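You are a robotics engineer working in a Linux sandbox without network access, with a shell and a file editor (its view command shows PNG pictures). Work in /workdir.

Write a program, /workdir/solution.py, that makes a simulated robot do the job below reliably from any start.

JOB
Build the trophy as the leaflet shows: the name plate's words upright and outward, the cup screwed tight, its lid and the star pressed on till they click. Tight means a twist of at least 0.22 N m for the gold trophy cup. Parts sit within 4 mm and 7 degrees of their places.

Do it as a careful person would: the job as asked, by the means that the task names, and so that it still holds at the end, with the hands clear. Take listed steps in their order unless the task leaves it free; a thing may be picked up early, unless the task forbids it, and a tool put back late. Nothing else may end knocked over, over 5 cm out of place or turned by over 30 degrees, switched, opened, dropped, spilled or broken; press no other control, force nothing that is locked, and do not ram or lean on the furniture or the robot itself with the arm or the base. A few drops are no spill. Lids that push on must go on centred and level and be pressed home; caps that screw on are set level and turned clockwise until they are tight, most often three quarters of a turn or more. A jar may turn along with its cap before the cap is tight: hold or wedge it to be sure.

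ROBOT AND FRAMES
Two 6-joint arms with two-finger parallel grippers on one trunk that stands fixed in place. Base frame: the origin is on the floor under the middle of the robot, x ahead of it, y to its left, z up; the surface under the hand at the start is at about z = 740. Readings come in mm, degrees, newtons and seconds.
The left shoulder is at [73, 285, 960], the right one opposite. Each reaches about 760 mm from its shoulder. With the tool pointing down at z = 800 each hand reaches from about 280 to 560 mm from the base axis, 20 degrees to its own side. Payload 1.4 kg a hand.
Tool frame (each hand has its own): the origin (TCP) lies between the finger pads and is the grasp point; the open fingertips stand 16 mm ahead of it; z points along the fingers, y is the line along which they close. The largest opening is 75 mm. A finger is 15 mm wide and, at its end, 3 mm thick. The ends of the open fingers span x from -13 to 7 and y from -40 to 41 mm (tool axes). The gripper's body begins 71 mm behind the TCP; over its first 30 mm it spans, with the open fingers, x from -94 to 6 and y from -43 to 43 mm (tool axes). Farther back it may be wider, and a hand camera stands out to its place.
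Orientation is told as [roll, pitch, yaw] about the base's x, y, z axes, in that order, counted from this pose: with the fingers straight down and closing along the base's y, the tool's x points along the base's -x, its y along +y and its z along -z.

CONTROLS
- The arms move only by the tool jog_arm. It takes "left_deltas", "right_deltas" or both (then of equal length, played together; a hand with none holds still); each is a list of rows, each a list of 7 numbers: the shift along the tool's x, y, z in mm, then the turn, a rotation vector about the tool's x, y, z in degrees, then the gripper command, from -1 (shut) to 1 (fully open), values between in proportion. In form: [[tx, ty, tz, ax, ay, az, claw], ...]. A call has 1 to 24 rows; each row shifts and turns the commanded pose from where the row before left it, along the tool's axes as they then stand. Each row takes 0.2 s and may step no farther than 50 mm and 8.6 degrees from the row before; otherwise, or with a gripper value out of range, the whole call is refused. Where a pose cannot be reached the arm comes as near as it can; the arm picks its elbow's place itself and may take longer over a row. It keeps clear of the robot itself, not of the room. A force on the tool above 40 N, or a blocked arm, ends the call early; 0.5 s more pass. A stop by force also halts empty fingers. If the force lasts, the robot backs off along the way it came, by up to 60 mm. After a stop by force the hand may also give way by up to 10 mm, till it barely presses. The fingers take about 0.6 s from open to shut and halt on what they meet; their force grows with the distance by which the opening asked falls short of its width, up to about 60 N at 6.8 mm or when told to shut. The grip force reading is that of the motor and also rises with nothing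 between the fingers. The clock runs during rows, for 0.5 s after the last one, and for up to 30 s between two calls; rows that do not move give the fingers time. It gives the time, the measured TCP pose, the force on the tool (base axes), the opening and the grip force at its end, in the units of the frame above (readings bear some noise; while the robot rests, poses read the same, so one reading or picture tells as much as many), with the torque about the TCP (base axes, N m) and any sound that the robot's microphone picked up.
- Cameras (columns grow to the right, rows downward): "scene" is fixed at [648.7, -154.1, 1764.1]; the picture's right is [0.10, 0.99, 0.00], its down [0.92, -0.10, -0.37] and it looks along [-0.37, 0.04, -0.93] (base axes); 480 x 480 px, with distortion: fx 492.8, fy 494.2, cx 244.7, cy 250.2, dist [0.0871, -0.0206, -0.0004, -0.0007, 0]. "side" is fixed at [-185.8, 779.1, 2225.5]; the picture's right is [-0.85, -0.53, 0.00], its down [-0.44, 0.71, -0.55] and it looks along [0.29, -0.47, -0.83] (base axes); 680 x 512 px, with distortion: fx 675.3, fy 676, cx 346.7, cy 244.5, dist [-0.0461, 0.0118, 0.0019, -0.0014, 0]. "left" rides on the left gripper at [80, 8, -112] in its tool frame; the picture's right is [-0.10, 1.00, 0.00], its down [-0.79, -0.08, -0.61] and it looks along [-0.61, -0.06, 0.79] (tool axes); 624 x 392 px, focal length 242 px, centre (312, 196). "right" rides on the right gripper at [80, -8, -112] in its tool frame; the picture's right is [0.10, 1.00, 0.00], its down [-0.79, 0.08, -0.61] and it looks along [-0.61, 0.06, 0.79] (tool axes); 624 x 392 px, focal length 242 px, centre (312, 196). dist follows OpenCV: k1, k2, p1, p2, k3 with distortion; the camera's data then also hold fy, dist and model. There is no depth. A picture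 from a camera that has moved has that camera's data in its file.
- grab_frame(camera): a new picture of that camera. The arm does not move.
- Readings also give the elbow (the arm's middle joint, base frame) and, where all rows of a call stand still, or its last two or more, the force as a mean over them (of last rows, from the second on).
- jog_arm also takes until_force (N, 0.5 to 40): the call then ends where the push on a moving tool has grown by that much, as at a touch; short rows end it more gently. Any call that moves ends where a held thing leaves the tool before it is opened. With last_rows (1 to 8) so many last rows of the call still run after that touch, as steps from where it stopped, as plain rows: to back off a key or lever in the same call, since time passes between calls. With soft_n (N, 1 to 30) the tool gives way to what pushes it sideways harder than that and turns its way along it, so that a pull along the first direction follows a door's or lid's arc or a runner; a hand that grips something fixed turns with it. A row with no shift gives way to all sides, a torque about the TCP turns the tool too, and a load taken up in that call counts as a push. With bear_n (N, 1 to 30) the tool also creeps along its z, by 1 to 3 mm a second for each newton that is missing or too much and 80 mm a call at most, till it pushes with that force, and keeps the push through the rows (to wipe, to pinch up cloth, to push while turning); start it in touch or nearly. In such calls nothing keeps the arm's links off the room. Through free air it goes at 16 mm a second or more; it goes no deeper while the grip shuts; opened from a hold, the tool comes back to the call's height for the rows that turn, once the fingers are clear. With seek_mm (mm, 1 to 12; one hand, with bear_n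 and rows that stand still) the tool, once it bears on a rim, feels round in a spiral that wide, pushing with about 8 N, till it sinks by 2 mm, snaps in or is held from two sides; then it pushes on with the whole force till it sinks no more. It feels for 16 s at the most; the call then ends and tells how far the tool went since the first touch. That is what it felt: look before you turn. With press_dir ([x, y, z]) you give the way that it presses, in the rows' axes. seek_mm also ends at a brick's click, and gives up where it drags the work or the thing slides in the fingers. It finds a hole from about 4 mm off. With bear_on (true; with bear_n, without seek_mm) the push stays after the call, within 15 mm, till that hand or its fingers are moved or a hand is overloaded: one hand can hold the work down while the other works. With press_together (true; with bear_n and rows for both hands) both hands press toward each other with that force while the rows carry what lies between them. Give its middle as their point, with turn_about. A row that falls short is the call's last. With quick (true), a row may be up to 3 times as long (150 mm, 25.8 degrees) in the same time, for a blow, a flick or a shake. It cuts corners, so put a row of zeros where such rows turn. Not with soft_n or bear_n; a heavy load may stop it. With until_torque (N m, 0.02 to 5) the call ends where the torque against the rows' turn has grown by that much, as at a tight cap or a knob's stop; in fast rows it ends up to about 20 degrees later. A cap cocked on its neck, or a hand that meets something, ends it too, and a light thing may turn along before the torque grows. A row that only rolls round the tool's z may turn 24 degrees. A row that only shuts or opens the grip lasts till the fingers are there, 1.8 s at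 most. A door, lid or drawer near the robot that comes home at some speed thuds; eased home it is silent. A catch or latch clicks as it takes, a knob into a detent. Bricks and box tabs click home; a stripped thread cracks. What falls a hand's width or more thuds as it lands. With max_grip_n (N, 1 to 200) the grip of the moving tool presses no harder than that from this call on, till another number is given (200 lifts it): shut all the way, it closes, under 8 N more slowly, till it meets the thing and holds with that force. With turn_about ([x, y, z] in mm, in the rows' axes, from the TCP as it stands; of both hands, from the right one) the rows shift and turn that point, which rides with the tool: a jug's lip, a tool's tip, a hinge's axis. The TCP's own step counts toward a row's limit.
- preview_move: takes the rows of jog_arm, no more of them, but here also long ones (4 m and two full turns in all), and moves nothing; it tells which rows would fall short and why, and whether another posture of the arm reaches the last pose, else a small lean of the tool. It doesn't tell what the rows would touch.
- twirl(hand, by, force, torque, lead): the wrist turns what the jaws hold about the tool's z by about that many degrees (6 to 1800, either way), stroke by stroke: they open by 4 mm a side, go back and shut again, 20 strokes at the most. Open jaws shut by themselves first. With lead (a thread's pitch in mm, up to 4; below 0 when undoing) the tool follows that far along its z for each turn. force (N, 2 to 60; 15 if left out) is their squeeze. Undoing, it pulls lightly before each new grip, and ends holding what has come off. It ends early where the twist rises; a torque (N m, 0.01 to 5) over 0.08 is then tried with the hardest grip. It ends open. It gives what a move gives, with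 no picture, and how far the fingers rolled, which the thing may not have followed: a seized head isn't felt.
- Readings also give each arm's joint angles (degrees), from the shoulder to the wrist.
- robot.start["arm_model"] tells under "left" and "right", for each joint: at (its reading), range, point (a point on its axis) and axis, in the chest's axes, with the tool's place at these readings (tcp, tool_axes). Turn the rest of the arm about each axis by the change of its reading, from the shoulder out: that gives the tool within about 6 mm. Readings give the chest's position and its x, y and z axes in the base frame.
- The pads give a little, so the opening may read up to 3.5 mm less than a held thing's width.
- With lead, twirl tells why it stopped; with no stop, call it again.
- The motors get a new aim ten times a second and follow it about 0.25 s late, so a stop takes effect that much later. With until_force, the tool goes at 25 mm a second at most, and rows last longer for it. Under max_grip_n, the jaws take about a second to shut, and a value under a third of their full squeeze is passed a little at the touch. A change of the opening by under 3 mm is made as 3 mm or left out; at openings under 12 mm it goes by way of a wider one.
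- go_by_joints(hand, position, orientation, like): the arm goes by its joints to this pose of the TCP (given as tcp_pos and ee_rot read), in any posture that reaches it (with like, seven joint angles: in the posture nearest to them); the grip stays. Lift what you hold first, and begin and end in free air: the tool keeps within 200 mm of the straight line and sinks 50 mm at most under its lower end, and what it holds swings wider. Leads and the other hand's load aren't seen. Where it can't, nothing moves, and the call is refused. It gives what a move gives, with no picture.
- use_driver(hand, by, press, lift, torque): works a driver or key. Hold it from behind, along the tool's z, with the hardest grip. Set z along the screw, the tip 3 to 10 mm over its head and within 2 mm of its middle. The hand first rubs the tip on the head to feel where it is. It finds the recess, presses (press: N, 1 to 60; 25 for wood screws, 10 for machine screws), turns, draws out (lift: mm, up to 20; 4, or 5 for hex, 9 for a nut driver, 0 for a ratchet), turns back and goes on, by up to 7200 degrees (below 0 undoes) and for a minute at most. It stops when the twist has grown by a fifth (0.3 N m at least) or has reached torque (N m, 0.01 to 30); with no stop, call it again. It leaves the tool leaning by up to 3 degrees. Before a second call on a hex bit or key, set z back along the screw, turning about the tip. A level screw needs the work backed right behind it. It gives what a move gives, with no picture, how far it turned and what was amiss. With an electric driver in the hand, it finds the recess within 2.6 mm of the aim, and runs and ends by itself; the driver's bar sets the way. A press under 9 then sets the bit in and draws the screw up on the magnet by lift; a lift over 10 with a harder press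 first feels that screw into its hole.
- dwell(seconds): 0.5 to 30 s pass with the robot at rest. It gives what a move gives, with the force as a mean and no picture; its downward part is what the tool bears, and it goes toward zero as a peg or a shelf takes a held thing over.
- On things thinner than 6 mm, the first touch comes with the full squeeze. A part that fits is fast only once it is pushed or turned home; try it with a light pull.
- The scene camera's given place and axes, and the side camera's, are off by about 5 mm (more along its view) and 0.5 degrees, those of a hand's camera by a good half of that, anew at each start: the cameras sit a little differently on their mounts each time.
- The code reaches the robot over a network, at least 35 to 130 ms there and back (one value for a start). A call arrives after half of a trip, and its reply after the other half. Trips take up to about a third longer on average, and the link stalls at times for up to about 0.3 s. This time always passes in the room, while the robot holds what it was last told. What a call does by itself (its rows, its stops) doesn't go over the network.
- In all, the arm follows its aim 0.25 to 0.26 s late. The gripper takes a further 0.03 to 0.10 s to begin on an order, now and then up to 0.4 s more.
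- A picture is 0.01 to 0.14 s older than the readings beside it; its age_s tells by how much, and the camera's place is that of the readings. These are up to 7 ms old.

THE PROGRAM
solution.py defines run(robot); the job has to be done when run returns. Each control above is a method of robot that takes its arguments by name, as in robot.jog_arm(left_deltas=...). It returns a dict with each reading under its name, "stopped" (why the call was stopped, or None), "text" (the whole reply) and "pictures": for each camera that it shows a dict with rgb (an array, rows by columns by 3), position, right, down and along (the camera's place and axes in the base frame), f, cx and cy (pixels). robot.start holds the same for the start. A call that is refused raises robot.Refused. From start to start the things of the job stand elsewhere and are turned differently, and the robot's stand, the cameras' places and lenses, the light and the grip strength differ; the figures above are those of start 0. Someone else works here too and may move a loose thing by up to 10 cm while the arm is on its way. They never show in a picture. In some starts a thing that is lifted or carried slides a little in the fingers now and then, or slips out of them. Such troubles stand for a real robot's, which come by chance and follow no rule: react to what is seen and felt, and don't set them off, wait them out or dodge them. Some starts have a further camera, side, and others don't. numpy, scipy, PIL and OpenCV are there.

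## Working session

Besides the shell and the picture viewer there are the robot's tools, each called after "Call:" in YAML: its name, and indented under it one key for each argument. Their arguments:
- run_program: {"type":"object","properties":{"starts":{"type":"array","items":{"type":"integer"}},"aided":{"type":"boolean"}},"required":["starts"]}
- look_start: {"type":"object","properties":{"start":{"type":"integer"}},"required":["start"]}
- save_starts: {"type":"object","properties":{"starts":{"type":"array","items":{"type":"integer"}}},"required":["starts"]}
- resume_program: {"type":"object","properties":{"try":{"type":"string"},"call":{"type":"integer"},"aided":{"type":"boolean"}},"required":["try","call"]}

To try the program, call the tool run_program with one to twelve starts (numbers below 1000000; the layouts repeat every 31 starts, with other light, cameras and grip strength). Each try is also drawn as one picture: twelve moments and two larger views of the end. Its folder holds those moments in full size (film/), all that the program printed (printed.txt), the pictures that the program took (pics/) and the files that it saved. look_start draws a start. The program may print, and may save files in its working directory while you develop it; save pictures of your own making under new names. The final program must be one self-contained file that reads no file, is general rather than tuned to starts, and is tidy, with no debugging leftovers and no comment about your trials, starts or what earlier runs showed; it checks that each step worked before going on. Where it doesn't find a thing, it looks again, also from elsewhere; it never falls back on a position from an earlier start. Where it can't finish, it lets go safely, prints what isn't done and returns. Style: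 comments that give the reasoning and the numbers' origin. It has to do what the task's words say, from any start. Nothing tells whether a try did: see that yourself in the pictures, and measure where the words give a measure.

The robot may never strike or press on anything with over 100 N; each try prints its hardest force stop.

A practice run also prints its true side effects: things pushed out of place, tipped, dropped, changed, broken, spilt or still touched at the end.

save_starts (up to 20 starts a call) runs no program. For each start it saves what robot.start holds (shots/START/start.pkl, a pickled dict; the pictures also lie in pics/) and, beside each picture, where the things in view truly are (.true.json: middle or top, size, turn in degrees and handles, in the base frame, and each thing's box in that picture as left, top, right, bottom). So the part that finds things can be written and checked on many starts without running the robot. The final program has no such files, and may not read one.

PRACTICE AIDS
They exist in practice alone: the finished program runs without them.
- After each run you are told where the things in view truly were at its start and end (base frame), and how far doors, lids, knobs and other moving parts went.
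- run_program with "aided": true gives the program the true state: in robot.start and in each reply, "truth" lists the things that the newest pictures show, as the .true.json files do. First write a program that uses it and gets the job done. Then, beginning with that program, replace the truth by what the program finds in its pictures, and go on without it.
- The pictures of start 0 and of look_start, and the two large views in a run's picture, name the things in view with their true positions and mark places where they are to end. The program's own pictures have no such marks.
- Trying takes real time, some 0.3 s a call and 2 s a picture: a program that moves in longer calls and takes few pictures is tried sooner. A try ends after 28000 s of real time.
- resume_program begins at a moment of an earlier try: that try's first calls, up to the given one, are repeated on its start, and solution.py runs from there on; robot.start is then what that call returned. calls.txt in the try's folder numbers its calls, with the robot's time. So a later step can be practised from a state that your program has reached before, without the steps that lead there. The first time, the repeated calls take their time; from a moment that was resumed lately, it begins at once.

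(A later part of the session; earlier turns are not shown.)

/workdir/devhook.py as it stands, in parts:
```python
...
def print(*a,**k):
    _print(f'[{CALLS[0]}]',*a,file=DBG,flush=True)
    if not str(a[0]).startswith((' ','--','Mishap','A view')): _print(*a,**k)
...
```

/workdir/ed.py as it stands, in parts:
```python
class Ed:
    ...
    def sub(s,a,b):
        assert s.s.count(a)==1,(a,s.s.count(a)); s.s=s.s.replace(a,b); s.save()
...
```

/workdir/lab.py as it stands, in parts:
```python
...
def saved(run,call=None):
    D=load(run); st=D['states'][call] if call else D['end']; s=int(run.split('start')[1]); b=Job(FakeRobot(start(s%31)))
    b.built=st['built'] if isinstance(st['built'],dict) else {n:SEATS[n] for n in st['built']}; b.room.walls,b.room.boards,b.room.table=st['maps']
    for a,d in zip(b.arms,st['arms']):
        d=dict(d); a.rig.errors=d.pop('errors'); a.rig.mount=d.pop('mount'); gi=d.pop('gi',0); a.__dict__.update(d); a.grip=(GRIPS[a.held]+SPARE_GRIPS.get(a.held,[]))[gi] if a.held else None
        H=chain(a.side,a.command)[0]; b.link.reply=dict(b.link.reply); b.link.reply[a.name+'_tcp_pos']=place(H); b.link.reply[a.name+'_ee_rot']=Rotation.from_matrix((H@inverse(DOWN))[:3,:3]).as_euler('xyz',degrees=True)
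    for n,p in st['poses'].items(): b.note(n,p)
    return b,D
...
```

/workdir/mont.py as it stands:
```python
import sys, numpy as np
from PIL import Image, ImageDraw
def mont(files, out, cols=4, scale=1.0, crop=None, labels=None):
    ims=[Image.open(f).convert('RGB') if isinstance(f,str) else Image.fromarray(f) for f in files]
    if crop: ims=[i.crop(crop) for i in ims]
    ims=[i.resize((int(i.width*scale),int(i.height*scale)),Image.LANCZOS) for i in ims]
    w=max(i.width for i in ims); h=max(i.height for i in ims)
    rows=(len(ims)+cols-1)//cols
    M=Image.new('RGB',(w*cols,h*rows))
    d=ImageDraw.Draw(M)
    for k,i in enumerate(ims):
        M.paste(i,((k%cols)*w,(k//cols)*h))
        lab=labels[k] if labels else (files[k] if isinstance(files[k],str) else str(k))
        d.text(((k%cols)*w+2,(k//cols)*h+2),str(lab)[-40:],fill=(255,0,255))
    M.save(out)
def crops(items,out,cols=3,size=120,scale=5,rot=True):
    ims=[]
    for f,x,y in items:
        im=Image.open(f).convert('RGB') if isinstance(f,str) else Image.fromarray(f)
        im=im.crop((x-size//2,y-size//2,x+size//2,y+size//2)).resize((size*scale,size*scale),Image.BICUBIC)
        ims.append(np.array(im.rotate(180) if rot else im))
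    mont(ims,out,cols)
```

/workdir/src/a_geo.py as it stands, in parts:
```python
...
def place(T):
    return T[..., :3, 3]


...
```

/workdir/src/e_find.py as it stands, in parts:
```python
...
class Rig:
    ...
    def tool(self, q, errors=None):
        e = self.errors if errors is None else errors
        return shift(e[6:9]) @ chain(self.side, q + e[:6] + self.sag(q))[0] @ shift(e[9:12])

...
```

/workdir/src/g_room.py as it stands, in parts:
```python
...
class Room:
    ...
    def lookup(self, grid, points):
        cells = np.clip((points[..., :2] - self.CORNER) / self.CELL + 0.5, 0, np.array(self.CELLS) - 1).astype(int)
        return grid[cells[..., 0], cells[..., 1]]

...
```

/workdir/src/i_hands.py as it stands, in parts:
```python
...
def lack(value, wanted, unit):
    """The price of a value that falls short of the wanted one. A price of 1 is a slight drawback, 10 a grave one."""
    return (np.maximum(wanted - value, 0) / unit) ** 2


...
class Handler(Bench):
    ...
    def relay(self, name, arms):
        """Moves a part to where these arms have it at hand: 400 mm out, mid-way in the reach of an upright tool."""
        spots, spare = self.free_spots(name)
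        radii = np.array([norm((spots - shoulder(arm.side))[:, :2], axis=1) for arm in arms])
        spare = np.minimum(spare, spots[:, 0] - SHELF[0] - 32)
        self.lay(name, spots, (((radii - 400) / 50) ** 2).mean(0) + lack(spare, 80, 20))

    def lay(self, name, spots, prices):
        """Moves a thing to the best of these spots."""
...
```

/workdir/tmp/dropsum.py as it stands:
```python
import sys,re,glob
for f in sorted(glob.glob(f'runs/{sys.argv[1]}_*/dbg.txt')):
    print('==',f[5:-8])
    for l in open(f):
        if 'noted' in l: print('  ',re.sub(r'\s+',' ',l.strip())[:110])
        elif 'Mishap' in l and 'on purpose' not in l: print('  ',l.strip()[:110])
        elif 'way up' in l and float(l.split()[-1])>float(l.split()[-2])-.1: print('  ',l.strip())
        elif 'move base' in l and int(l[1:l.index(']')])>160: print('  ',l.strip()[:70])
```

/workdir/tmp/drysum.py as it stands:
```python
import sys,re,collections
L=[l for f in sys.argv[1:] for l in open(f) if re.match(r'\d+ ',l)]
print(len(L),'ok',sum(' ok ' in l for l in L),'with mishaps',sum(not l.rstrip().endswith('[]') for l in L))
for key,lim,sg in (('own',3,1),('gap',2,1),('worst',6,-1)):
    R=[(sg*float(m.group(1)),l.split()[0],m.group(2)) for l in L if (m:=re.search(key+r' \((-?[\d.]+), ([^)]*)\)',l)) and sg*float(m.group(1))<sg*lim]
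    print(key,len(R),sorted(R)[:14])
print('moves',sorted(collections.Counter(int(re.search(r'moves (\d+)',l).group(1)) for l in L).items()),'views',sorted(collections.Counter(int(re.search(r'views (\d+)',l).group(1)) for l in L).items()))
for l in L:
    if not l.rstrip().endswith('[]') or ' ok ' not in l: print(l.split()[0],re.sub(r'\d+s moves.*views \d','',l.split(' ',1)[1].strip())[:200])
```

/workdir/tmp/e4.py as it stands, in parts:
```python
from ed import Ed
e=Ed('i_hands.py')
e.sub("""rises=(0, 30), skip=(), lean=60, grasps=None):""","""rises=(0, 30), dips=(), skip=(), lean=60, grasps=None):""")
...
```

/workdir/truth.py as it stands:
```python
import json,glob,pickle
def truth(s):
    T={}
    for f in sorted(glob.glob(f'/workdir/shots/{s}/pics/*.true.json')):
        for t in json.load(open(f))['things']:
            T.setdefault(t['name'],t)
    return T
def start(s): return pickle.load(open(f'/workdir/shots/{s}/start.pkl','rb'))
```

Call:
run_program:
  starts: [5001,5004,5008,5013,5017,5022]
  aided: true

```text
start 5001: the program ran to its end; ended at 852 s after 520 calls; force stops 0; side effects: tr stem on the floor; picture: runs/083_start5001/film.png
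truly, at the start (base frame, mm): trophy base middle [545.0, -64.0, 824.0], turned -177.0 degrees; silver name plate middle [635.0, 188.0, 763.0], turned -92.0 degrees; white marble drum middle [395.0, 49.0, 749.0], turned 31.0 degrees; gold column dish middle [401.0, -56.0, 746.0], turned 87.0 degrees; blue column middle [438.0, 237.0, 775.0], turned 73.0 degrees; silver column top middle [525.0, -343.0, 748.0], turned 171.0 degrees; gold cup stem middle [499.0, 141.0, 754.0], turned 50.0 degrees; gold trophy cup middle [550.0, 66.0, 769.0], turned 164.0 degrees; gold cup lid middle [511.0, -221.0, 755.0], turned -90.0 degrees; red star middle [584.0, 316.0, 746.0], turned 112.0 degrees; parts stand middle [635.0, 163.0, 747.0], turned -92.0 degrees
truly, at the end (base frame, mm): trophy base middle [387.0, -296.0, 824.0], turned -165.0 degrees; silver name plate middle [375.0, -254.0, 764.0], turned -165.0 degrees; white marble drum middle [388.0, -298.0, 779.0], turned -14.0 degrees; gold column dish middle [388.0, -298.0, 794.0], turned -119.0 degrees; blue column middle [388.0, -298.0, 827.0], turned -14.0 degrees; silver column top middle [389.0, -298.0, 864.0], turned 172.0 degrees; gold cup stem middle [416.0, 196.0, 13.0], turned -2.0 degrees; gold trophy cup middle [550.0, 66.0, 769.0], turned 164.0 degrees; gold cup lid middle [511.0, -221.0, 755.0], turned -90.0 degrees; red star middle [584.0, 316.0, 746.0], turned 112.0 degrees
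experiment>attempt>rec KeyError('gone')

start 5004: the program ran to its end; ended at 1923 s after 1005 calls; force stops 0; side effects: none; picture: runs/083_start5004/film.png
truly, at the start (base frame, mm): trophy base middle [587.0, 61.0, 824.0], turned -32.0 degrees; silver name plate middle [577.0, 260.0, 763.0], turned -88.0 degrees; white marble drum middle [483.0, 336.0, 749.0], turned 107.0 degrees; gold column dish middle [548.0, -61.0, 746.0], turned 89.0 degrees; blue column middle [475.0, 133.0, 775.0], turned 23.0 degrees; silver column top middle [560.0, -187.0, 748.0], turned -173.0 degrees; gold cup stem middle [351.0, 108.0, 754.0], turned 27.0 degrees; gold trophy cup middle [388.0, -242.0, 769.0], turned 19.0 degrees; gold cup lid middle [572.0, -286.0, 755.0], turned -120.0 degrees; red star middle [677.0, 272.0, 746.0], turned -20.0 degrees; parts stand middle [578.0, 235.0, 747.0], turned -88.0 degrees
truly, at the end (base frame, mm): trophy base middle [350.0, -120.0, 824.0], turned 126.0 degrees; silver name plate middle [386.0, -94.0, 764.0], turned 126.0 degrees; white marble drum middle [348.0, -121.0, 779.0], turned -40.0 degrees; gold column dish middle [347.0, -121.0, 794.0], turned -177.0 degrees; blue column middle [347.0, -121.0, 827.0], turned -73.0 degrees; silver column top middle [347.0, -122.0, 864.0], turned 110.0 degrees; gold cup stem middle [347.0, -122.0, 885.0], turned -72.0 degrees; gold trophy cup middle [347.0, -121.0, 928.0], turned 102.0 degrees; gold cup lid middle [347.0, -121.0, 967.0], turned -62.0 degrees; red star middle [347.0, -121.0, 998.0], turned -52.0 degrees; parts stand middle [575.0, 235.0, 747.0], turned -88.0 degrees
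ALL DONE

start 5008: the program ran to its end; ended at 1389 s after 779 calls; force stops 0; side effects: none; picture: runs/083_start5008/film.png
truly, at the start (base frame, mm): trophy base middle [477.0, 128.0, 824.0], turned -156.0 degrees; silver name plate middle [653.0, 97.0, 763.0], turned -85.0 degrees; white marble drum middle [557.0, -145.0, 749.0], turned 118.0 degrees; gold column dish middle [647.0, -239.0, 746.0], turned -113.0 degrees; blue column middle [434.0, -69.0, 775.0], turned 155.0 degrees; silver column top middle [356.0, -50.0, 748.0], turned 136.0 degrees; gold cup stem middle [539.0, -72.0, 754.0], turned -162.0 degrees; gold trophy cup middle [343.0, -408.0, 769.0], turned 51.0 degrees; gold cup lid middle [440.0, -358.0, 755.0], turned 145.0 degrees; red star middle [323.0, 29.0, 746.0], turned -142.0 degrees; parts stand middle [656.0, 72.0, 747.0], turned -85.0 degrees
truly, at the end (base frame, mm): trophy base middle [347.0, -188.0, 824.0], turned 118.0 degrees; silver name plate middle [385.0, -167.0, 764.0], turned 118.0 degrees; white marble drum middle [345.0, -189.0, 779.0], turned 30.0 degrees; gold column dish middle [345.0, -189.0, 794.0], turned -66.0 degrees; blue column middle [345.0, -189.0, 827.0], turned 42.0 degrees; silver column top middle [345.0, -190.0, 864.0], turned 7.0 degrees; gold cup stem middle [344.0, -189.0, 885.0], turned 76.0 degrees; gold trophy cup middle [344.0, -189.0, 928.0], turned 164.0 degrees; gold cup lid middle [344.0, -189.0, 967.0], turned -160.0 degrees; red star middle [344.0, -189.0, 998.0], turned -61.0 degrees
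ALL DONE

start 5013: the program ran to its end; ended at 1279 s after 687 calls; force stops 0; side effects: none; picture: runs/083_start5013/film.png
truly, at the start (base frame, mm): trophy base middle [458.0, 76.0, 824.0], turned 112.0 degrees; silver name plate middle [676.0, -111.0, 763.0], turned -173.0 degrees; white marble drum middle [410.0, -73.0, 749.0], turned 65.0 degrees; gold column dish middle [275.0, -71.0, 746.0], turned -26.0 degrees; blue column middle [507.0, -245.0, 775.0], turned -147.0 degrees; silver column top middle [384.0, -412.0, 748.0], turned 143.0 degrees; gold cup stem middle [621.0, 100.0, 754.0], turned 3.0 degrees; gold trophy cup middle [251.0, -291.0, 769.0], turned 34.0 degrees; gold cup lid middle [348.0, -243.0, 755.0], turned -144.0 degrees; red star middle [555.0, -30.0, 746.0], turned -126.0 degrees; leaflet middle [635.0, -409.0, 873.0], turned -136.0 degrees; parts stand middle [651.0, -115.0, 747.0], turned -173.0 degrees
truly, at the end (base frame, mm): trophy base middle [266.0, -487.0, 824.0], turned 51.0 degrees; silver name plate middle [300.0, -515.0, 764.0], turned 51.0 degrees; white marble drum middle [264.0, -486.0, 779.0], turned -94.0 degrees; gold column dish middle [264.0, -486.0, 794.0], turned 151.0 degrees; blue column middle [263.0, -486.0, 827.0], turned 78.0 degrees; silver column top middle [264.0, -486.0, 864.0], turned 5.0 degrees; gold cup stem middle [263.0, -486.0, 885.0], turned 159.0 degrees; gold trophy cup middle [264.0, -485.0, 928.0], turned -10.0 degrees; gold cup lid middle [264.0, -485.0, 966.0], turned 162.0 degrees; red star middle [264.0, -485.0, 998.0], turned -129.0 degrees; leaflet middle [635.0, -409.0, 873.0], turned -136.0 degrees
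ALL DONE

start 5017: the program ran to its end; ended at 1449 s after 824 calls; force stops 0; side effects: none; picture: runs/083_start5017/film.png
truly, at the start (base frame, mm): trophy base middle [504.0, 24.0, 824.0], turned 69.0 degrees; silver name plate middle [643.0, 153.0, 763.0], turned -86.0 degrees; white marble drum middle [627.0, -74.0, 749.0], turned 137.0 degrees; gold column dish middle [588.0, -285.0, 746.0], turned 134.0 degrees; blue column middle [458.0, 239.0, 775.0], turned 123.0 degrees; silver column top middle [497.0, -308.0, 748.0], turned -97.0 degrees; gold cup stem middle [420.0, 165.0, 754.0], turned 101.0 degrees; gold trophy cup middle [501.0, -166.0, 769.0], turned 90.0 degrees; gold cup lid middle [371.0, -176.0, 755.0], turned 12.0 degrees; red star middle [430.0, -86.0, 746.0], turned -98.0 degrees; parts stand middle [645.0, 128.0, 747.0], turned -86.0 degrees
truly, at the end (base frame, mm): trophy base middle [352.0, -400.0, 824.0], turned 94.0 degrees; silver name plate middle [397.0, -397.0, 764.0], turned 94.0 degrees; white marble drum middle [350.0, -399.0, 779.0], turned 61.0 degrees; gold column dish middle [350.0, -400.0, 794.0], turned -87.0 degrees; blue column middle [350.0, -399.0, 827.0], turned -29.0 degrees; silver column top middle [350.0, -399.0, 864.0], turned 179.0 degrees; gold cup stem middle [350.0, -399.0, 885.0], turned -51.0 degrees; gold trophy cup middle [350.0, -400.0, 928.0], turned -81.0 degrees; gold cup lid middle [350.0, -400.0, 967.0], turned -45.0 degrees; red star middle [350.0, -400.0, 998.0], turned -86.0 degrees
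ALL DONE

start 5022: the program ran to its end; ended at 1302 s after 733 calls; force stops 1, the hardest at 40 N; side effects: none; picture: runs/083_start5022/film.png
truly, at the start (base frame, mm): trophy base middle [336.0, -165.0, 824.0], turned -98.0 degrees; silver name plate middle [467.0, 98.0, 763.0], turned -94.0 degrees; white marble drum middle [492.0, -93.0, 749.0], turned -76.0 degrees; gold column dish middle [357.0, -427.0, 746.0], turned -138.0 degrees; blue column middle [388.0, -14.0, 775.0], turned -54.0 degrees; silver column top middle [494.0, -198.0, 748.0], turned 39.0 degrees; gold cup stem middle [370.0, 119.0, 754.0], turned 31.0 degrees; gold trophy cup middle [231.0, -478.0, 769.0], turned -164.0 degrees; gold cup lid middle [263.0, -345.0, 755.0], turned -144.0 degrees; red star middle [226.0, 285.0, 746.0], turned -9.0 degrees; parts stand middle [466.0, 73.0, 747.0], turned -94.0 degrees
truly, at the end (base frame, mm): trophy base middle [305.0, -165.0, 824.0], turned 127.0 degrees; silver name plate middle [340.0, -137.0, 764.0], turned 127.0 degrees; white marble drum middle [303.0, -166.0, 779.0], turned -159.0 degrees; gold column dish middle [303.0, -166.0, 794.0], turned -159.0 degrees; blue column middle [303.0, -166.0, 827.0], turned -162.0 degrees; silver column top middle [303.0, -166.0, 863.0], turned -40.0 degrees; gold trophy cup middle [303.0, -167.0, 928.0], turned -26.0 degrees; gold cup lid middle [303.0, -167.0, 966.0], turned -46.0 degrees; red star middle [303.0, -167.0, 998.0], turned -50.0 degrees
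ALL DONE
```

```bash
cd /workdir && python tmp/dropsum.py 083 | cut -c1-150; grep -h "DROP" runs/083_*/dbg.txt | cut -c1-100
```

```text
== 083_start5001
   [209] noted dish [400.91 -40.9 746. ] 180 truly [400.0, -48.0, 746.0] 180
   [212] Mishap: the dish is not where it was.
   [224] noted dish [463.92 -83.32 746. ] 180 truly [461.0, -90.0, 746.0] 180
   [347] Mishap: the right arm stopped: stopped in row 11 (right hand): the held thing left the tool; the command
   [363] noted column [476.01 -86.25 759.55] 90 truly [476.0, -95.0, 760.0] 90
   [436] noted: no flip top
   [508] Mishap: the right arm stopped: stopped in row 8 (right hand): the held thing left the tool; the commande
== 083_start5004
   [146] Mishap: the right arm stopped: stopped in row 6 (right hand): the held thing left the tool; the commande
   [162] noted drum [320.65 13.52 749. ] 0 truly [323.0, 12.0, 749.0] 0
   [174] Mishap: the right arm stopped: stopped in row 7 (right hand): the held thing left the tool; the commande
   [187] noted drum [320.9 4.82 749. ] 0 truly [322.0, 4.0, 749.0] 0
   [260] noted dish [513.81 -12.58 746. ] 180 truly [515.0, -14.0, 746.0] 180
   [375] noted: no flip top
   [711] noted lid [461.26 81.57 756.1 ] 134 truly [462.0, 81.0, 756.0] 135
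   [735] Mishap: the fingers did not close on the lid as they should.
   [750] noted lid [452.35 70.54 756.1 ] 134 truly [454.0, 68.0, 756.0] 135
   [774] Mishap: the left arm stopped: stopped in row 5 (left hand): the held thing left the tool; the commanded 
   [788] noted lid [424.32 93.85 756.1 ] 134 truly [427.0, 90.0, 756.0] 135
   [856] Mishap: the right arm stopped: stopped in row 9 (right hand): the held thing left the tool; the commande
   [869] noted lid [ 470.62 -239.45 755. ] 0 truly [471.0, -238.0, 755.0] 0
== 083_start5008
   [179] noted dish [434.87 45.96 746. ] 180 truly [441.0, 46.0, 746.0] 180
   [268] noted: no flip top
   [613] noted lid [480.24 -28.59 756.1 ] 134 truly [486.0, -28.0, 756.0] 135
== 083_start5013
   [174] noted: no flip dish
   [244] noted: no flip top
   [552] noted: no flip lid
== 083_start5017
   [217] noted dish [386.22 40.37 746. ] 180 truly [394.0, 48.0, 746.0] 180
   [359] noted: no flip top
   [458] Mishap: the right arm stopped: stopped in row 8 (right hand): the held thing left the tool; the commande
   [474] noted cup [ 447.2 -205. 764.77] 66 truly [458.0, -198.0, 764.0] 66
   [686] noted: no flip lid
== 083_start5022
   [58] Mishap: the base is not where it was.
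   [80] noted plate [465.32 96.94 763. ] 0 truly [467.0, 98.0, 763.0] 2
   [171] noted: no flip dish
   [195] Mishap: the right arm stopped: stopped in row 6 (right hand): the force on the tool passed its limit at 
   [285] noted: no flip top
   [335] Mishap: the fingers did not close on the stem as they should.
   [364] noted stem [367.58 120.23 754. ] 0 truly [370.0, 120.0, 754.0] 0
   [621] noted: no flip lid
[191]   DROP dish at [432.16 -29.81 813.96] 120 40
[242]   DROP dish at [503.97 -50.31 812.38] 120 40
[696]   DROP lid at [446.65  49.38 806.66] 120 40
[162]   DROP dish at [453.68  45.72 813.49] 120 40
[598]   DROP lid at [469.17 -40.12 802.67] 120 40
[199]   DROP dish at [414.63  28.56 813.73] 120 40
```

```bash
cd /workdir && grep -n -B14 -A3 "^\[508\] Mishap" runs/083_start5001/dbg.txt | cut -c1-210; echo; grep -B12 -A3 "^\[195\] Mishap" runs/083_start5022/dbg.txt | cut -c1-260;  echo; grep -B8 -A3 "^\[335\] Mishap" runs/083_start5022/dbg.txt | cut -c1-260
```

```text
233-[475]     sight stem 0.81 0.88 [3.72 2.8  0.68] [ 0.02  0.   -0.  ]
234-[475]     way up stem 0.7 0.14
235-[481]     shut stem 21.4 [-0.7   0.29  0.27] [0.19 0.22 0.21]
236-[483]     hold stem 0.79 [-0.2  -0.16 -0.35] [-0.02  0.72  0.  ] 21.4
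237-[485]     hold stem 0.76 [-0.04  0.03  0.12] [-0.01  0.07  0.  ] 21.2
238-[491]     sight stem 0.85 0.89 [ 1.01 -0.86  1.94] [0.01 0.01 0.  ]
239-[491]     way up stem 0.8 0.07
240-[491]   bring stem right 0.2 10 331
241-[496]     sight stem 0.92 0.93 [-0.08  0.84  1.69] [ 0.01 -0.01 -0.  ]
242-[496]     way up stem 0.82 0.19
243-[504]     shut stem 21.2 [1.01 0.84 3.07] [ 0.22 -0.38 -0.23]
244-[506]     hold stem 0.83 [-0.24  0.12 -0.09] [ 0.   -0.05 -0.  ] 21.2
245-[507]    call 507 ['stopped in row 8 (right hand): the held thing left the tool; the commanded pose is now the measured one']
246-[508]    call 508 ['heard: thud, thud']
247:[508] Mishap: the right arm stopped: stopped in row 8 (right hand): the held thing left the tool; the commanded pose is now the measured one.
248-[508]  thread>flipping>bring>travel>swing>_traced>follow>send
249-[509]   truth base [387.0, -296.0, 824.0] y-165 t0 | plate [375.0, -254.0, 764.0] y-165 t0 | drum [388.0, -298.0, 779.0] y-14 t0 | dish [388.0, -298.0, 794.0] y-119 t0 | column [388.0, -298.0, 827.0] y-14 t
250-[509] -- mishap call 509 clock 836.6 cpu 80

[174]     sight dish 0.69 0.81 [-0.45  0.52 -0.35] [ 0.02  0.02 -0.  ]
[174]     way up dish 0.61 0.0
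[182]     shut dish 52.2 [-1.38  1.36  4.31] [0.19 0.16 0.31]
[184]     hold dish 0.64 [ 0.96  0.23 -1.54] [ 0.04  1.83 -0.  ] 52.2
[187]     other 0.57 0.57 [-0.  0. -0.] [0. 0. 0.]
[187]     hold dish 0.57 [ 0.95 -0.12 -1.02] [ 0.01  0.65 -0.  ] 52.2
[187]     sight base 0.69 0.71 [-1.62 -1.12  1.68] [ 0.02  0.05 -0.19]
[190]     other 0.58 0.58 [-0. -0.  0.] [0. 0. 0.]
[190]     hold dish 0.58 [-0.26  0.11  0.31] [ 0.03 -0.01 -0.  ] 52.2
[190]     sight base 0.69 0.68 [0.45 1.4  0.58] [0.05 0.08 0.29]
[190] -- over dish call 190 clock 344.5 cpu 63
[194]    call 194 ['stopped in row 6 (right hand): the force on the tool passed its limit at 40 N (the readings are from after the stop); the commanded pose is now the measured one']
[195] Mishap: the right arm stopped: stopped in row 6 (right hand): the force on the tool passed its limit at 40 N (the readings are from after the stop); the commanded pose is now the measured one.
[195]  thread>find_hole>tap>lead>line>_traced>follow>send
[196]   truth base [304.0, -156.0, 824.0] y-149 t0 | plate [281.0, -118.0, 764.0] y-149 t0 | drum [305.0, -158.0, 779.0] y-75 t0 | dish [305.0, -152.0, 916.0] y-74 t4 | column [388.0, -14.0, 775.0] y-54 t0 | top [494.0, -198.0, 748.0] y39 t0 | stem [370.0, 119
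[196] -- mishap call 196 clock 350.9 cpu 63

[319]     lower [0. 0.] 53.0 [ -0.26  -0.38 -53.03] [0.  0.2 1.3]
[322]     sight base 0.68 0.6 [0.16 0.55 1.13] [-0.04  0.17 -0.23]
[322]     seated top 0.86 0.77 0.84 [0.56 0.8  2.39]
[322] -- top put on call 322 clock 542.6 cpu 74
[322]   bring stem right 0.2 10 278
[325]     sight stem 0.81 0.88 [-0.98  1.9   0.8 ] [ 0.01  0.03 -0.  ]
[325]     way up stem 0.71 0.12
[333]     shut stem 28.4 [-5.18 -7.62 -9.46] [-0.99  0.95  0.27]
[335] Mishap: the fingers did not close on the stem as they should.
[335]  thread>flipping>bring>fetch>close_on
[336]   truth base [304.0, -156.0, 824.0] y-149 t0 | plate [281.0, -119.0, 764.0] y-149 t0 | drum [305.0, -158.0, 779.0] y-75 t0 | dish [305.0, -158.0, 794.0] y-73 t0 | column [305.0, -158.0, 827.0] y-72 t0 | top [305.0, -159.0, 864.0] y53 t0 | stem [370.0, 12
[336] -- mishap call 336 clock 561.7 cpu 75
```

View /workdir/runs/083_start5001/film.png

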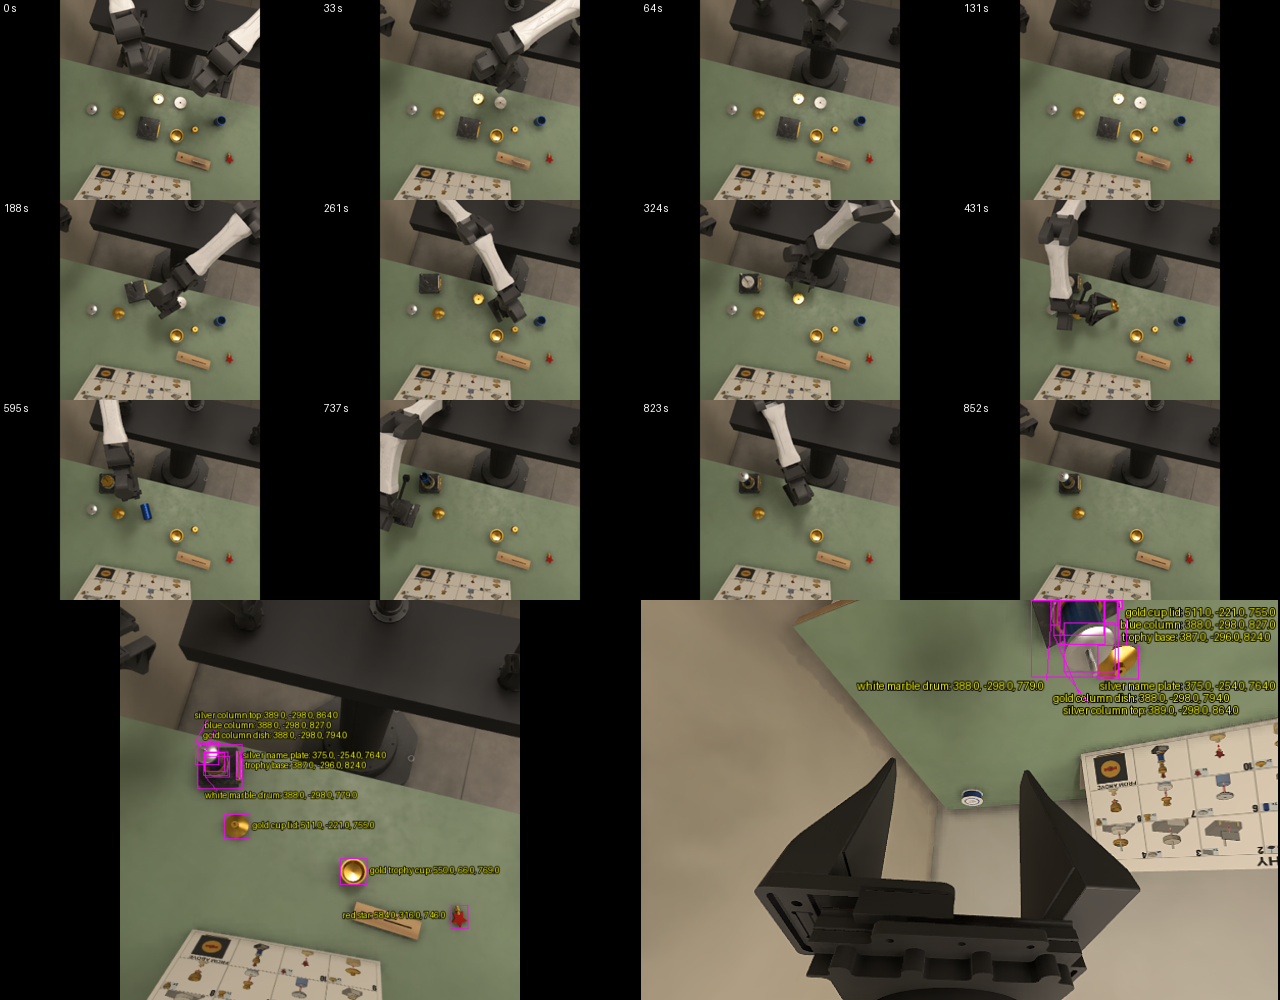

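```bash
cd /workdir && cat > tmp/mv.py <<'E'
from lab import *
run,lo,hi=sys.argv[1],int(sys.argv[2]),int(sys.argv[3])
b,D=saved(run)
for m in D['moves']:
    if lo<=m['call']<=hi:
        a=next(a for a in b.arms if a.name==m['arm']); P=place(a.rig.tool(np.array(m['path']))); p=place(a.rig.tool(m['q']))
        print(m['call'],m['arm'],'n',len(P),'from',place(a.rig.tool(m['q0'])).round(0),'goal',P[-1].round(0),'got',p.round(0),'F',np.round(m['F'],0),'margin',b.room.lookup(b.room.table,p).round(0),'minmargin',b.room.lookup(b.room.table,P).min().round(0),'maxz',P[:,2].max().round(0), 'q',m['q'].round(0))
E
cp tmp/mv.py mv_.py; python mv_.py 083_start5001 483 508 | cut -c1-220; echo; python mv_.py 083_start5022 188 197| cut -c1-220; echo;  python mv_.py 083_start5022 322 335| cut -c1-220; grep "^\[19[0-9]\]\|^\[20[0-9]\]\|^\[21[0-9]\]" runs/083_start5022/dbg.txt | cut -c1-200
```

```text
484 left n 23 from [495. 152. 787.] goal [377. -57. 795.] got [377. -56. 796.] F [-1.  1.  0.] margin 60.0 minmargin 60.0 maxz 875.0 q [50. 61. 55. 57. 90.  5.]
486 left n 2 from [377. -56. 796.] goal [377. -57. 778.] got [376. -55. 778.] F [-1. -0.  0.] margin 60.0 minmargin 60.0 maxz 787.0 q [50. 62. 56. 55. 90.  5.]
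487 left n 1 from [376. -55. 778.] goal [377. -57. 778.] got [378. -57. 777.] F [ 1. -1. -0.] margin 60.0 minmargin 60.0 maxz 778.0 q [50. 62. 56. 54. 90.  5.]
488 left n 4 from [378. -57. 777.] goal [377. -57. 768.] got [378. -58. 772.] F [-2.  2.  4.] margin 60.0 minmargin 60.0 maxz 775.0 q [50. 63. 56. 53. 90.  5.]
490 left n 3 from [377. -57. 769.] goal [375. -55. 806.] got [375. -54. 806.] F [-0.  1. -1.] margin 50.0 minmargin 50.0 maxz 806.0 q [50. 59. 55. 58. 90.  5.]
493 left n 24 from [375. -54. 806.] goal [ 310.  401. 1070.] got [ 310.  401. 1073.] F [1. 0. 1.] margin -14.0 minmargin -14.0 maxz 1070.0 q [-21. -12.  96.  69.  89.   1.]
495 right n 19 from [ 309. -403. 1071.] goal [374. -68. 807.] got [374. -71. 807.] F [-1. -1.  1.] margin 50.0 minmargin -20.0 maxz 1069.0 q [ 36.  37.  96.  40.  92. -11.]
497 right n 2 from [374. -71. 807.] goal [374. -67. 807.] got [375. -67. 807.] F [ 0.  0. -1.] margin 50.0 minmargin 50.0 maxz 807.0 q [ 36.  37.  96.  40.  91. -11.]
498 right n 2 from [375. -67. 807.] goal [378. -63. 784.] got [379. -65. 785.] F [-1. -1.  1.] margin 60.0 minmargin 60.0 maxz 796.0 q [ 36.  41.  95.  37.  92. -11.]
499 right n 1 from [379. -65. 785.] goal [378. -63. 785.] got [379. -63. 785.] F [ 0. -1.  1.] margin 60.0 minmargin 60.0 maxz 785.0 q [ 36.  41.  95.  37.  91. -11.]
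500 right n 1 from [379. -63. 785.] goal [378. -63. 785.] got [378. -63. 785.] F [2. 0. 1.] margin 60.0 minmargin 60.0 maxz 785.0 q [ 36.  41.  95.  37.  91. -10.]
501 right n 6 from [378. -63. 785.] goal [379. -62. 771.] got [380. -62. 774.] F [-0.  0.  1.] margin 60.0 minmargin 60.0 maxz 784.0 q [ 37.  42.  95.  35.  92. -10.]
502 right n 2 from [380. -62. 774.] goal [379. -62. 771.] got [380. -61. 774.] F [ 0. -1. -0.] margin 60.0 minmargin 60.0 maxz 773.0 q [ 37.  42.  95.  35.  92. -10.]
503 right n 1 from [380. -61. 774.] goal [380. -61. 774.] got [380. -61. 774.] F [1. 1. 0.] margin 60.0 minmargin 60.0 maxz 774.0 q [ 37.  42.  95.  35.  92. -10.]
505 right n 4 from [380. -61. 774.] goal [380. -61. 794.] got [381. -61. 794.] F [-1. -1. -1.] margin 60.0 minmargin 60.0 maxz 794.0 q [ 37.  40.  94.  38.  92. -10.]
508 right n 23 from [381. -61. 794.] goal [ 389. -292.  966.] got [393. -99. 849.] F [-0.  0.  0.] margin 70.0 minmargin 60.0 maxz 966.0 q [31. 33. 92. 47. 92. -9.]

188 right n 1 from [ 300. -160.  951.] goal [ 299. -160.  937.] got [ 298. -161.  938.] F [1. 0. 0.] margin 190.0 minmargin 190.0 maxz 937.0 q [ 32.   6. 108.  59.  91.   3.]
189 right n 1 from [ 298. -161.  938.] goal [ 299. -160.  937.] got [ 298. -161.  936.] F [-1. -1. -0.] margin 190.0 minmargin 190.0 maxz 937.0 q [ 32.   6. 108.  59.  91.   3.]
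191 right n 3 from [ 298. -161.  936.] goal [ 297. -155.  930.] got [ 297. -155.  932.] F [-1. -2. -1.] margin 190.0 minmargin 190.0 maxz 934.0 q [ 34.   7. 108.  58.  91.   4.]
192 right n 1 from [ 297. -155.  932.] goal [ 297. -155.  930.] got [ 297. -155.  932.] F [-0. -0.  0.] margin 190.0 minmargin 190.0 maxz 930.0 q [ 34.   7. 108.  58.  91.   4.]
193 right n 1 from [ 297. -155.  932.] goal [ 297. -155.  930.] got [ 297. -155.  932.] F [-0. -0.  0.] margin 190.0 minmargin 190.0 maxz 930.0 q [ 34.   7. 108.  58.  91.   4.]
195 right n 5 from [ 297. -155.  932.] goal [ 297. -155.  921.] got [ 299. -154.  933.] F [ 0.  0. -1.] margin 190.0 minmargin 190.0 maxz 930.0 q [ 34.   5. 109.  57.  91.   4.]

324 right n 15 from [ 287. -169.  948.] goal [363. 111. 807.] got [366. 114. 808.] F [-2. -3.  0.] margin 200.0 minmargin 180.0 maxz 949.0 q [56. 60. 51. 51. 90. -3.]
326 right n 2 from [366. 114. 808.] goal [362. 113. 808.] got [362. 113. 811.] F [-1. -1.  1.] margin 210.0 minmargin 210.0 maxz 808.0 q [56. 60. 51. 53. 88. -4.]
327 right n 2 from [362. 113. 811.] goal [365. 118. 783.] got [368. 120. 785.] F [-1. -2. -0.] margin 200.0 minmargin 210.0 maxz 797.0 q [56. 65. 47. 52. 89. -3.]
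328 right n 2 from [368. 120. 785.] goal [365. 118. 785.] got [366. 119. 787.] F [-2. -2. -0.] margin 200.0 minmargin 200.0 maxz 785.0 q [56. 65. 46. 53. 89. -3.]
329 right n 2 from [366. 119. 787.] goal [365. 118. 783.] got [366. 119. 785.] F [-1. -2.  1.] margin 200.0 minmargin 200.0 maxz 785.0 q [56. 66. 46. 53. 89. -3.]
330 right n 6 from [366. 119. 785.] goal [365. 118. 770.] got [364. 115. 766.] F [-2. -2. -0.] margin 210.0 minmargin 200.0 maxz 783.0 q [56. 66. 50. 48. 90. -3.]
331 right n 2 from [364. 115. 766.] goal [364. 118. 771.] got [362. 114. 766.] F [ 2.  2. -1.] margin 210.0 minmargin 210.0 maxz 771.0 q [56. 65. 51. 48. 89. -3.]
332 right n 1 from [362. 114. 766.] goal [362. 114. 766.] got [361. 112. 763.] F [ 2.  2. -0.] margin 210.0 minmargin 210.0 maxz 766.0 q [56. 65. 51. 48. 89. -3.]
335 right n 4 from [360. 111. 762.] goal [357. 105. 807.] got [356. 106. 805.] F [ 1.  1. -1.] margin 210.0 minmargin 210.0 maxz 807.0 q [56. 60. 52. 54. 89. -3.]
[190]     other 0.58 0.58 [-0. -0.  0.] [0. 0. 0.]
[190]     hold dish 0.58 [-0.26  0.11  0.31] [ 0.03 -0.01 -0.  ] 52.2
[190]     sight base 0.69 0.68 [0.45 1.4  0.58] [0.05 0.08 0.29]
[190] -- over dish call 190 clock 344.5 cpu 63
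[194]    call 194 ['stopped in row 6 (right hand): the force on the tool passed its limit at 40 N (the readings are from after the stop); the commanded pose is now the measured one']
[195] Mishap: the right arm stopped: stopped in row 6 (right hand): the force on the tool passed its limit at 40 N (the readings are from after the stop); the commanded pose is now the measured one.
[195]  thread>find_hole>tap>lead>line>_traced>follow>send
[196]   truth base [304.0, -156.0, 824.0] y-149 t0 | plate [281.0, -118.0, 764.0] y-149 t0 | drum [305.0, -158.0, 779.0] y-75 t0 | dish [305.0, -152.0, 916.0] y-74 t4 | column [388.0, -14.0, 775.0] y-
[196] -- mishap call 196 clock 350.9 cpu 63
[203]     sight base 0.75 0.69 [ 0.59 -1.13  0.15] [-0.04  0.01 -0.1 ]
[203]     sight column 0.61 0.7 [ 0.59 -2.89 -0.81] [-0.01 -0.    0.  ]
[203]     sight top 0.18 0.0 [-15.29  -4.54  -0.18] [-0. -0.  0.]
[203]     sight top 0.01 0.0 [ 5.78 33.65 -0.49] [-0. -0. -0.]
[203]     sight stem 0.74 0.82 [-0.38 -0.64  0.24] [-0.  0. -0.]
[203]     sight cup 0.13 0.0 [-0.78 13.93 -0.64] [-0. -0.  0.]
[203]     sight cup 0.04 0.0 [ 9.31 -2.29  0.16] [ 0. -0. -0.]
[203]     sight lid 0.71 0.79 [-2.02  0.56 -0.35] [ 0. -0.  0.]
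[203]     sight star 0.0 0.0 [0. 0. 0.] [ 0. -0. -0.]
[203]     sight star 0.0 0.0 [0. 0. 0.] [ 0. -0. -0.]
[203]     sight stand 0.92 0.75 [-0.76  0.56  0.89] [-0.   -0.03 -2.08]
[205]     sight top 0.64 0.71 [-0.64  1.85 -0.03] [-0. -0.  0.]
[205]     sight cup 0.65 0.76 [-0.19  0.19 -0.05] [-0.01 -0.    0.  ]
[205]     sight star 0.0 0.0 [0. 0. 0.] [ 0. -0. -0.]
[205]     sight star 0.0 0.0 [0. 0. 0.] [ 0. -0. -0.]
[207]     sight star 0.0 0.0 [0. 0. 0.] [ 0. -0. -0.]
[207]     sight star 0.0 0.0 [0. 0. 0.] [ 0. -0. -0.]
[207]     stock ['star'] {}
[209]     sight star 0.0 0.0 [0. 0. 0.] [ 0. -0. -0.]
[209]     sight star 0.0 0.0 [0. 0. 0.] [ 0. -0. -0.]
[211]     sight star 0.0 0.0 [0. 0. 0.] [ 0. -0. -0.]
[211]     sight star 0.0 0.0 [0. 0. 0.] [ 0. -0. -0.]
[213]     sight star 0.0 0.0 [0. 0. 0.] [ 0. -0. -0.]
[213]     sight star 0.0 0.0 [0. 0. 0.] [ 0. -0. -0.]
[213]     stock ['star'] {}
[217]     hold dish 0.66 [-0.23 -0.2   2.05] [-0.03  0.93  0.  ] 51.6
[217]     sight star 0.29 0.0 [-14.08 -18.18  -0.49] [-0.   -0.   -1.58]
[217]     sight star 0.49 0.0 [ 56.5  -39.28  -0.35] [ 0.  -0.   3.7]
[218]    call 218 ["right hand out of reach, approached as far as the arm can: row 8 (row 8: the arm would meet the robot's body; short by 15.0 mm and 3.0 degrees)"]
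[219] A viewpoint is left out: the right arm stopped: right hand out of reach, approached as far as the arm can.
```

```bash
cd /workdir && sed -n '215,226p' runs/083_start5022/calls.txt | cut -c1-200; python - <<'E'
from lab import *
b,D=saved('083_start5022')
for m in D['moves']:
    if m['arm']=='right' and m['free'] and 150<m['call']<420 and len(m['path'])>3: print(m['call'],m['err'].round(1),m['bias'].round(1),(m['motors']-m['cmd']).round(1))
E
```

```text
215 390.1 s jog_arm
216 393.3 s jog_arm
217 393.4 s grab_frame
218 395.7 s jog_arm
219 396.5 s go_by_joints
220 401.7 s jog_arm
221 401.8 s grab_frame
222 405.5 s jog_arm
223 405.5 s grab_frame
224 406.9 s jog_arm
225 407.8 s jog_arm
226 407.9 s grab_frame
170 [ 2.   0.2 -0.9] [ 0.4  0.9  1.9  0.3 -0.4  0. ] [-0.3  1.1  0.7 -1.1  0.1 -0.3]
173 [2.8 2.3 3.7] [-0.   0.6  2.1  0.2 -0.3  0. ] [ 0.6 -0.5 -0.3  1.1  0.3 -0. ]
183 [-1.7  0.9 -1.6] [-1.1 -0.1  1.   0.1 -0.2  0.1] [ 0.2  1.   0.7 -0.9  0.1  0.3]
186 [ 0.5 -0.7  0.6] [-0.7 -0.3  1.4  0.  -0.2  0.1] [-0.6  1.  -0.6 -0.5 -0.2  0.1]
201 [-0.9  0.1  0.1] [-0.6  0.2  0.5  0.1 -0.2  0.1] [ 0.1  0.5  0.6 -0.6  0.2 -0.1]
216 [0.7 1.8 0.8] [-0.3  0.1  0.3  0.1 -0.1 -0. ] [-0.3 -0.1 -0.2 -0.3 -0.2  0.1]
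219 [ 26.7 -14.8  -4.7] [-0.5 -0.4  0.1  0.1 -0.1  0.1] [-0.  -0.1  0.1 -0.  -0.1  0.1]
220 [-2.6 -3.1 -4.9] [-0.5 -0.4  0.1  0.1 -0.1  0.1] [ 0.1 -0.7  0.5  0.3 -0.2 -0.2]
222 [0.3 0.9 0.3] [-0.1  0.   0.9  0.1 -0.2 -0.1] [ 0.3  0.9 -0.6 -0.4 -0.2 -0.5]
256 [-0.6 -0.3 -1.4] [-0.3  0.1  1.2  0.1 -0.1  0.1] [-0.1  0.7  1.  -1.   0.1 -0.1]
259 [-0.9 -1.6  1.4] [-0.1  0.2  1.5  0.1 -0.1  0.1] [-0.3 -1.   0.8  0.5 -0.1  0.5]
268 [-0.1 -0.1 -1.8] [ 0.6  0.9  1.7  0.1 -0.1  0.1] [-0.   1.2  0.6 -0.7  0.1  0.2]
270 [0.7 2.1 0.7] [ 0.6  0.9  2.2  0.1 -0.2  0.1] [ 0.5  0.6 -0.2 -1.  -0.1  0.2]
272 [-0.3  0.5  1.5] [ 0.4  0.4  1.9  0.1 -0.   0.1] [ 0.4  0.5  0.2 -0.6  0.1  0.5]
284 [-0.6 -0.9  1. ] [ 0.7  0.4  1.2  0.1 -0.   0.1] [ 0.3  0.3  0.8 -0.5  0.2  0.2]
287 [-1.5  1.8 -0.5] [ 0.9  0.5  1.   0.1 -0.   0.1] [ 0.3 -0.7  0.6  0.6 -0.   0.2]
296 [ 0.9  0.2 -1.5] [ 1.9 -0.   1.1 -0.1 -0.2  0. ] [ 0.1  1.   0.8 -0.9 -0.1  0.1]
298 [ 0.8 -1.   1.1] [ 1.6 -0.1  1.5 -0.1 -0.2  0. ] [-0.3  0.6 -0.4  0.6 -0.3 -0. ]
321 [-1.  -0.7  0.1] [ 1.6 -0.   1.6  0.1 -0.3  0. ] [-0.1 -0.   1.4 -0.9 -0.1  0.1]
324 [3.7 2.7 1.8] [ 1.9  0.2  1.6  0.  -0.2  0. ] [-0.3 -1.5  1.5 -1.2  0.2  0.4]
335 [-0.4  0.9 -2.4] [ 1.1 -0.6  0.3 -0.2 -0.1  0. ] [ 0.1  1.5  0.  -0.4 -0.2  0.1]
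342 [2.1 0.1 0.3] [ 1.6  0.2  2.3  0.1 -0.4  0. ] [-0.1 -1.9  3.  -2.2 -0.1  0. ]
344 [ 1.2 -0.5 -1.1] [ 1.4 -0.2  1.5 -0.  -0.2  0. ] [ 0.2  0.6  0.2 -0.1 -0.4 -0.4]
346 [ 1.7 -1.3  1. ] [ 1.1 -0.   1.8  0.  -0.2  0. ] [-0.3 -0.7  0.5  0.6 -0.2  0.1]
348 [1.5 0.6 0.3] [ 0.7  0.3  1.5  0.1 -0.1  0.2] [ 0.3  0.8 -0.3  0.   0.3 -0.1]
350 [-0.3  0.4  0.9] [ 0.2  0.1  1.4  0.  -0.   0. ] [ 0.3  0.8 -0.5 -0.3  0.4 -0.4]
352 [-0.3  0.8 -0.5] [ 0.3 -0.   1.2 -0.  -0.1 -0.2] [-0.3 -0.5  0.4  0.8 -0.1  0.1]
354 [1.8 0.1 1.8] [ 0.4 -0.2  1.3 -0.1 -0.1 -0. ] [ 0.4  0.6  0.5 -0.5  0.3  0.2]
356 [ 0.5 -0.6  0.6] [ 0.  -0.3  0.8 -0.  -0.1 -0.1] [-0.3  0.6 -0.4 -0.6 -0.2  0.1]
358 [ 0.1 -0.4  0. ] [ 0.  -0.1  0.7  0.  -0.   0.1] [-0.4 -0.3 -0.   1.  -0.3  0.5]
360 [ 2.  -1.2 -4.2] [ 0.  -0.   0.7 -0.  -0.2  0.3] [ 0.3  0.   0.6 -0.2  0.5  0.2]
362 [-0.5  1.1  1.3] [-0.6  0.3  1.8 -0.  -0.2  0.2] [-0.4  0.5 -0.3 -0.6 -0.  -0.1]
368 [3.  5.1 0.1] [-0.5  0.   1.4 -0.2 -0.   0.2] [-0.2  0.  -1.1  0.1 -0.4 -0.3]
378 [1.5 1.9 8.1] [-0.7 -0.2  2.2  0.  -0.1  0.1] [-0.1  1.  -1.   0.3  0.  -0. ]
381 [-0.6 -0.2 -1. ] [-0.8 -0.4  0.8 -0.  -0.   0.1] [ 0.1  1.  -0.4  0.3  0.3  0.2]
383 [-0.7 -0.1  1.2] [-0.8 -0.3  1.  -0.  -0.1  0.1] [ 0.   0.2 -0.7  0.7 -0.   0.7]
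404 [1.  0.6 2. ] [-0.3 -0.5  1.6  0.2 -0.3 -0. ] [ 0.5 -0.5 -0.8  0.9  0.2  0.4]
413 [-0.3  0.2 -1.6] [-0.8 -0.6  0.6 -0.  -0.2 -0. ] [ 0.2  1.   0.7 -1.   0.1  0.3]
416 [-2.   1.9 -2.4] [-0.7 -0.7  1.  -0.  -0.2 -0. ] [-0.  -0.  -0.2 -0.7 -0.1 -0. ]
```

```bash
cd /workdir && python - <<'E'
from ed import Ed
e=Ed('i_hands.py')
e.sub('''        self.lay(name, spots, (((radii - 400) / 50) ** 2).mean(0) + lack(spare, 80, 20))
''','''        # Round parts roll, so they are better not handled within a hand's width of the table's edge.
        brink = lack(self.room.lookup(self.room.table, spots), 110, 35)
        self.lay(name, spots, (((radii - 400) / 50) ** 2).mean(0) + lack(spare, 80, 20) + brink)
''')
E
export OMP_NUM_THREADS=1 OPENBLAS_NUM_THREADS=1; (timeout 560 python dry.py 0 62 > tmp/dryA2.txt 2>&1 &) ; timeout 560 python dry.py 62 124 > tmp/dryB2.txt 2>&1; sleep 8; python tmp/drysum.py tmp/dryA2.txt tmp/dryB2.txt | cut -c1-200 | tail -20; python dry.py 15 16 v 2>&1 | cut -c1-170 | head -40
```

```text
123 ok 123 with mishaps 1
own 1 [(0.0, '31', "'drum', 'lead<sinks'")]
gap 4 [(-16.0, '108', "'drum', 'travel<fetch'"), (-16.0, '15', "'name', 'travel<fetch'"), (-16.0, '46', "'name', 'travel<fetch'"), (-16.0, '77', "'drum', 'travel<fetch'")]
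worst 0 []
moves [(1, 10), (2, 16), (3, 35), (4, 27), (5, 21), (6, 7), (7, 2), (8, 4), (9, 1)] views [(4, 123)]
88 ok  ['there is no way to bring the plate to its holder.']
  move base right 0.1 [ 360. -160.  740.] -149.99999999999997 3.815585241709374e-19
  move drum left 2.2 [340.  60. 740.] -30.00000000000003 1.0609029377411334e-20
  bring drum right 0.0 5 331
  bring dish right 0.0 5 331
  bring column right 0.2 10 331
  move top right 3.5 [ 400. -500.  740.] 0.0 40.00000000000001
  bring top right 0.0 5 331
  move stem left 0.9 [360.  20. 740.] -30.00000000000003 9.008666008355005e-21
  bring stem right 0.1 5 331
  bring cup right 0.2 10 331
  move lid right 1.0 [ 440. -420.  740.] -30.00000000000003 25.000000000000004
  bring lid right 0.4 15 321
  move star right 0.1 [395.    34.02 747.9 ] -149.99999999999997 95.5
  pass 17.2 [425.   141.59 877.39] [ 1.74 41.97 93.19 52.29 33.66 44.32] [ 54.24  28.27 119.82 -38.68  94.1  -27.4 ]
  bring star right 0.8 22 321

15 ok 10s moves 6 worst (0.8, 'star') own (37, 'lid', 'travel<visit') gap (-16, 'name', 'travel<fetch') views 4 []
```

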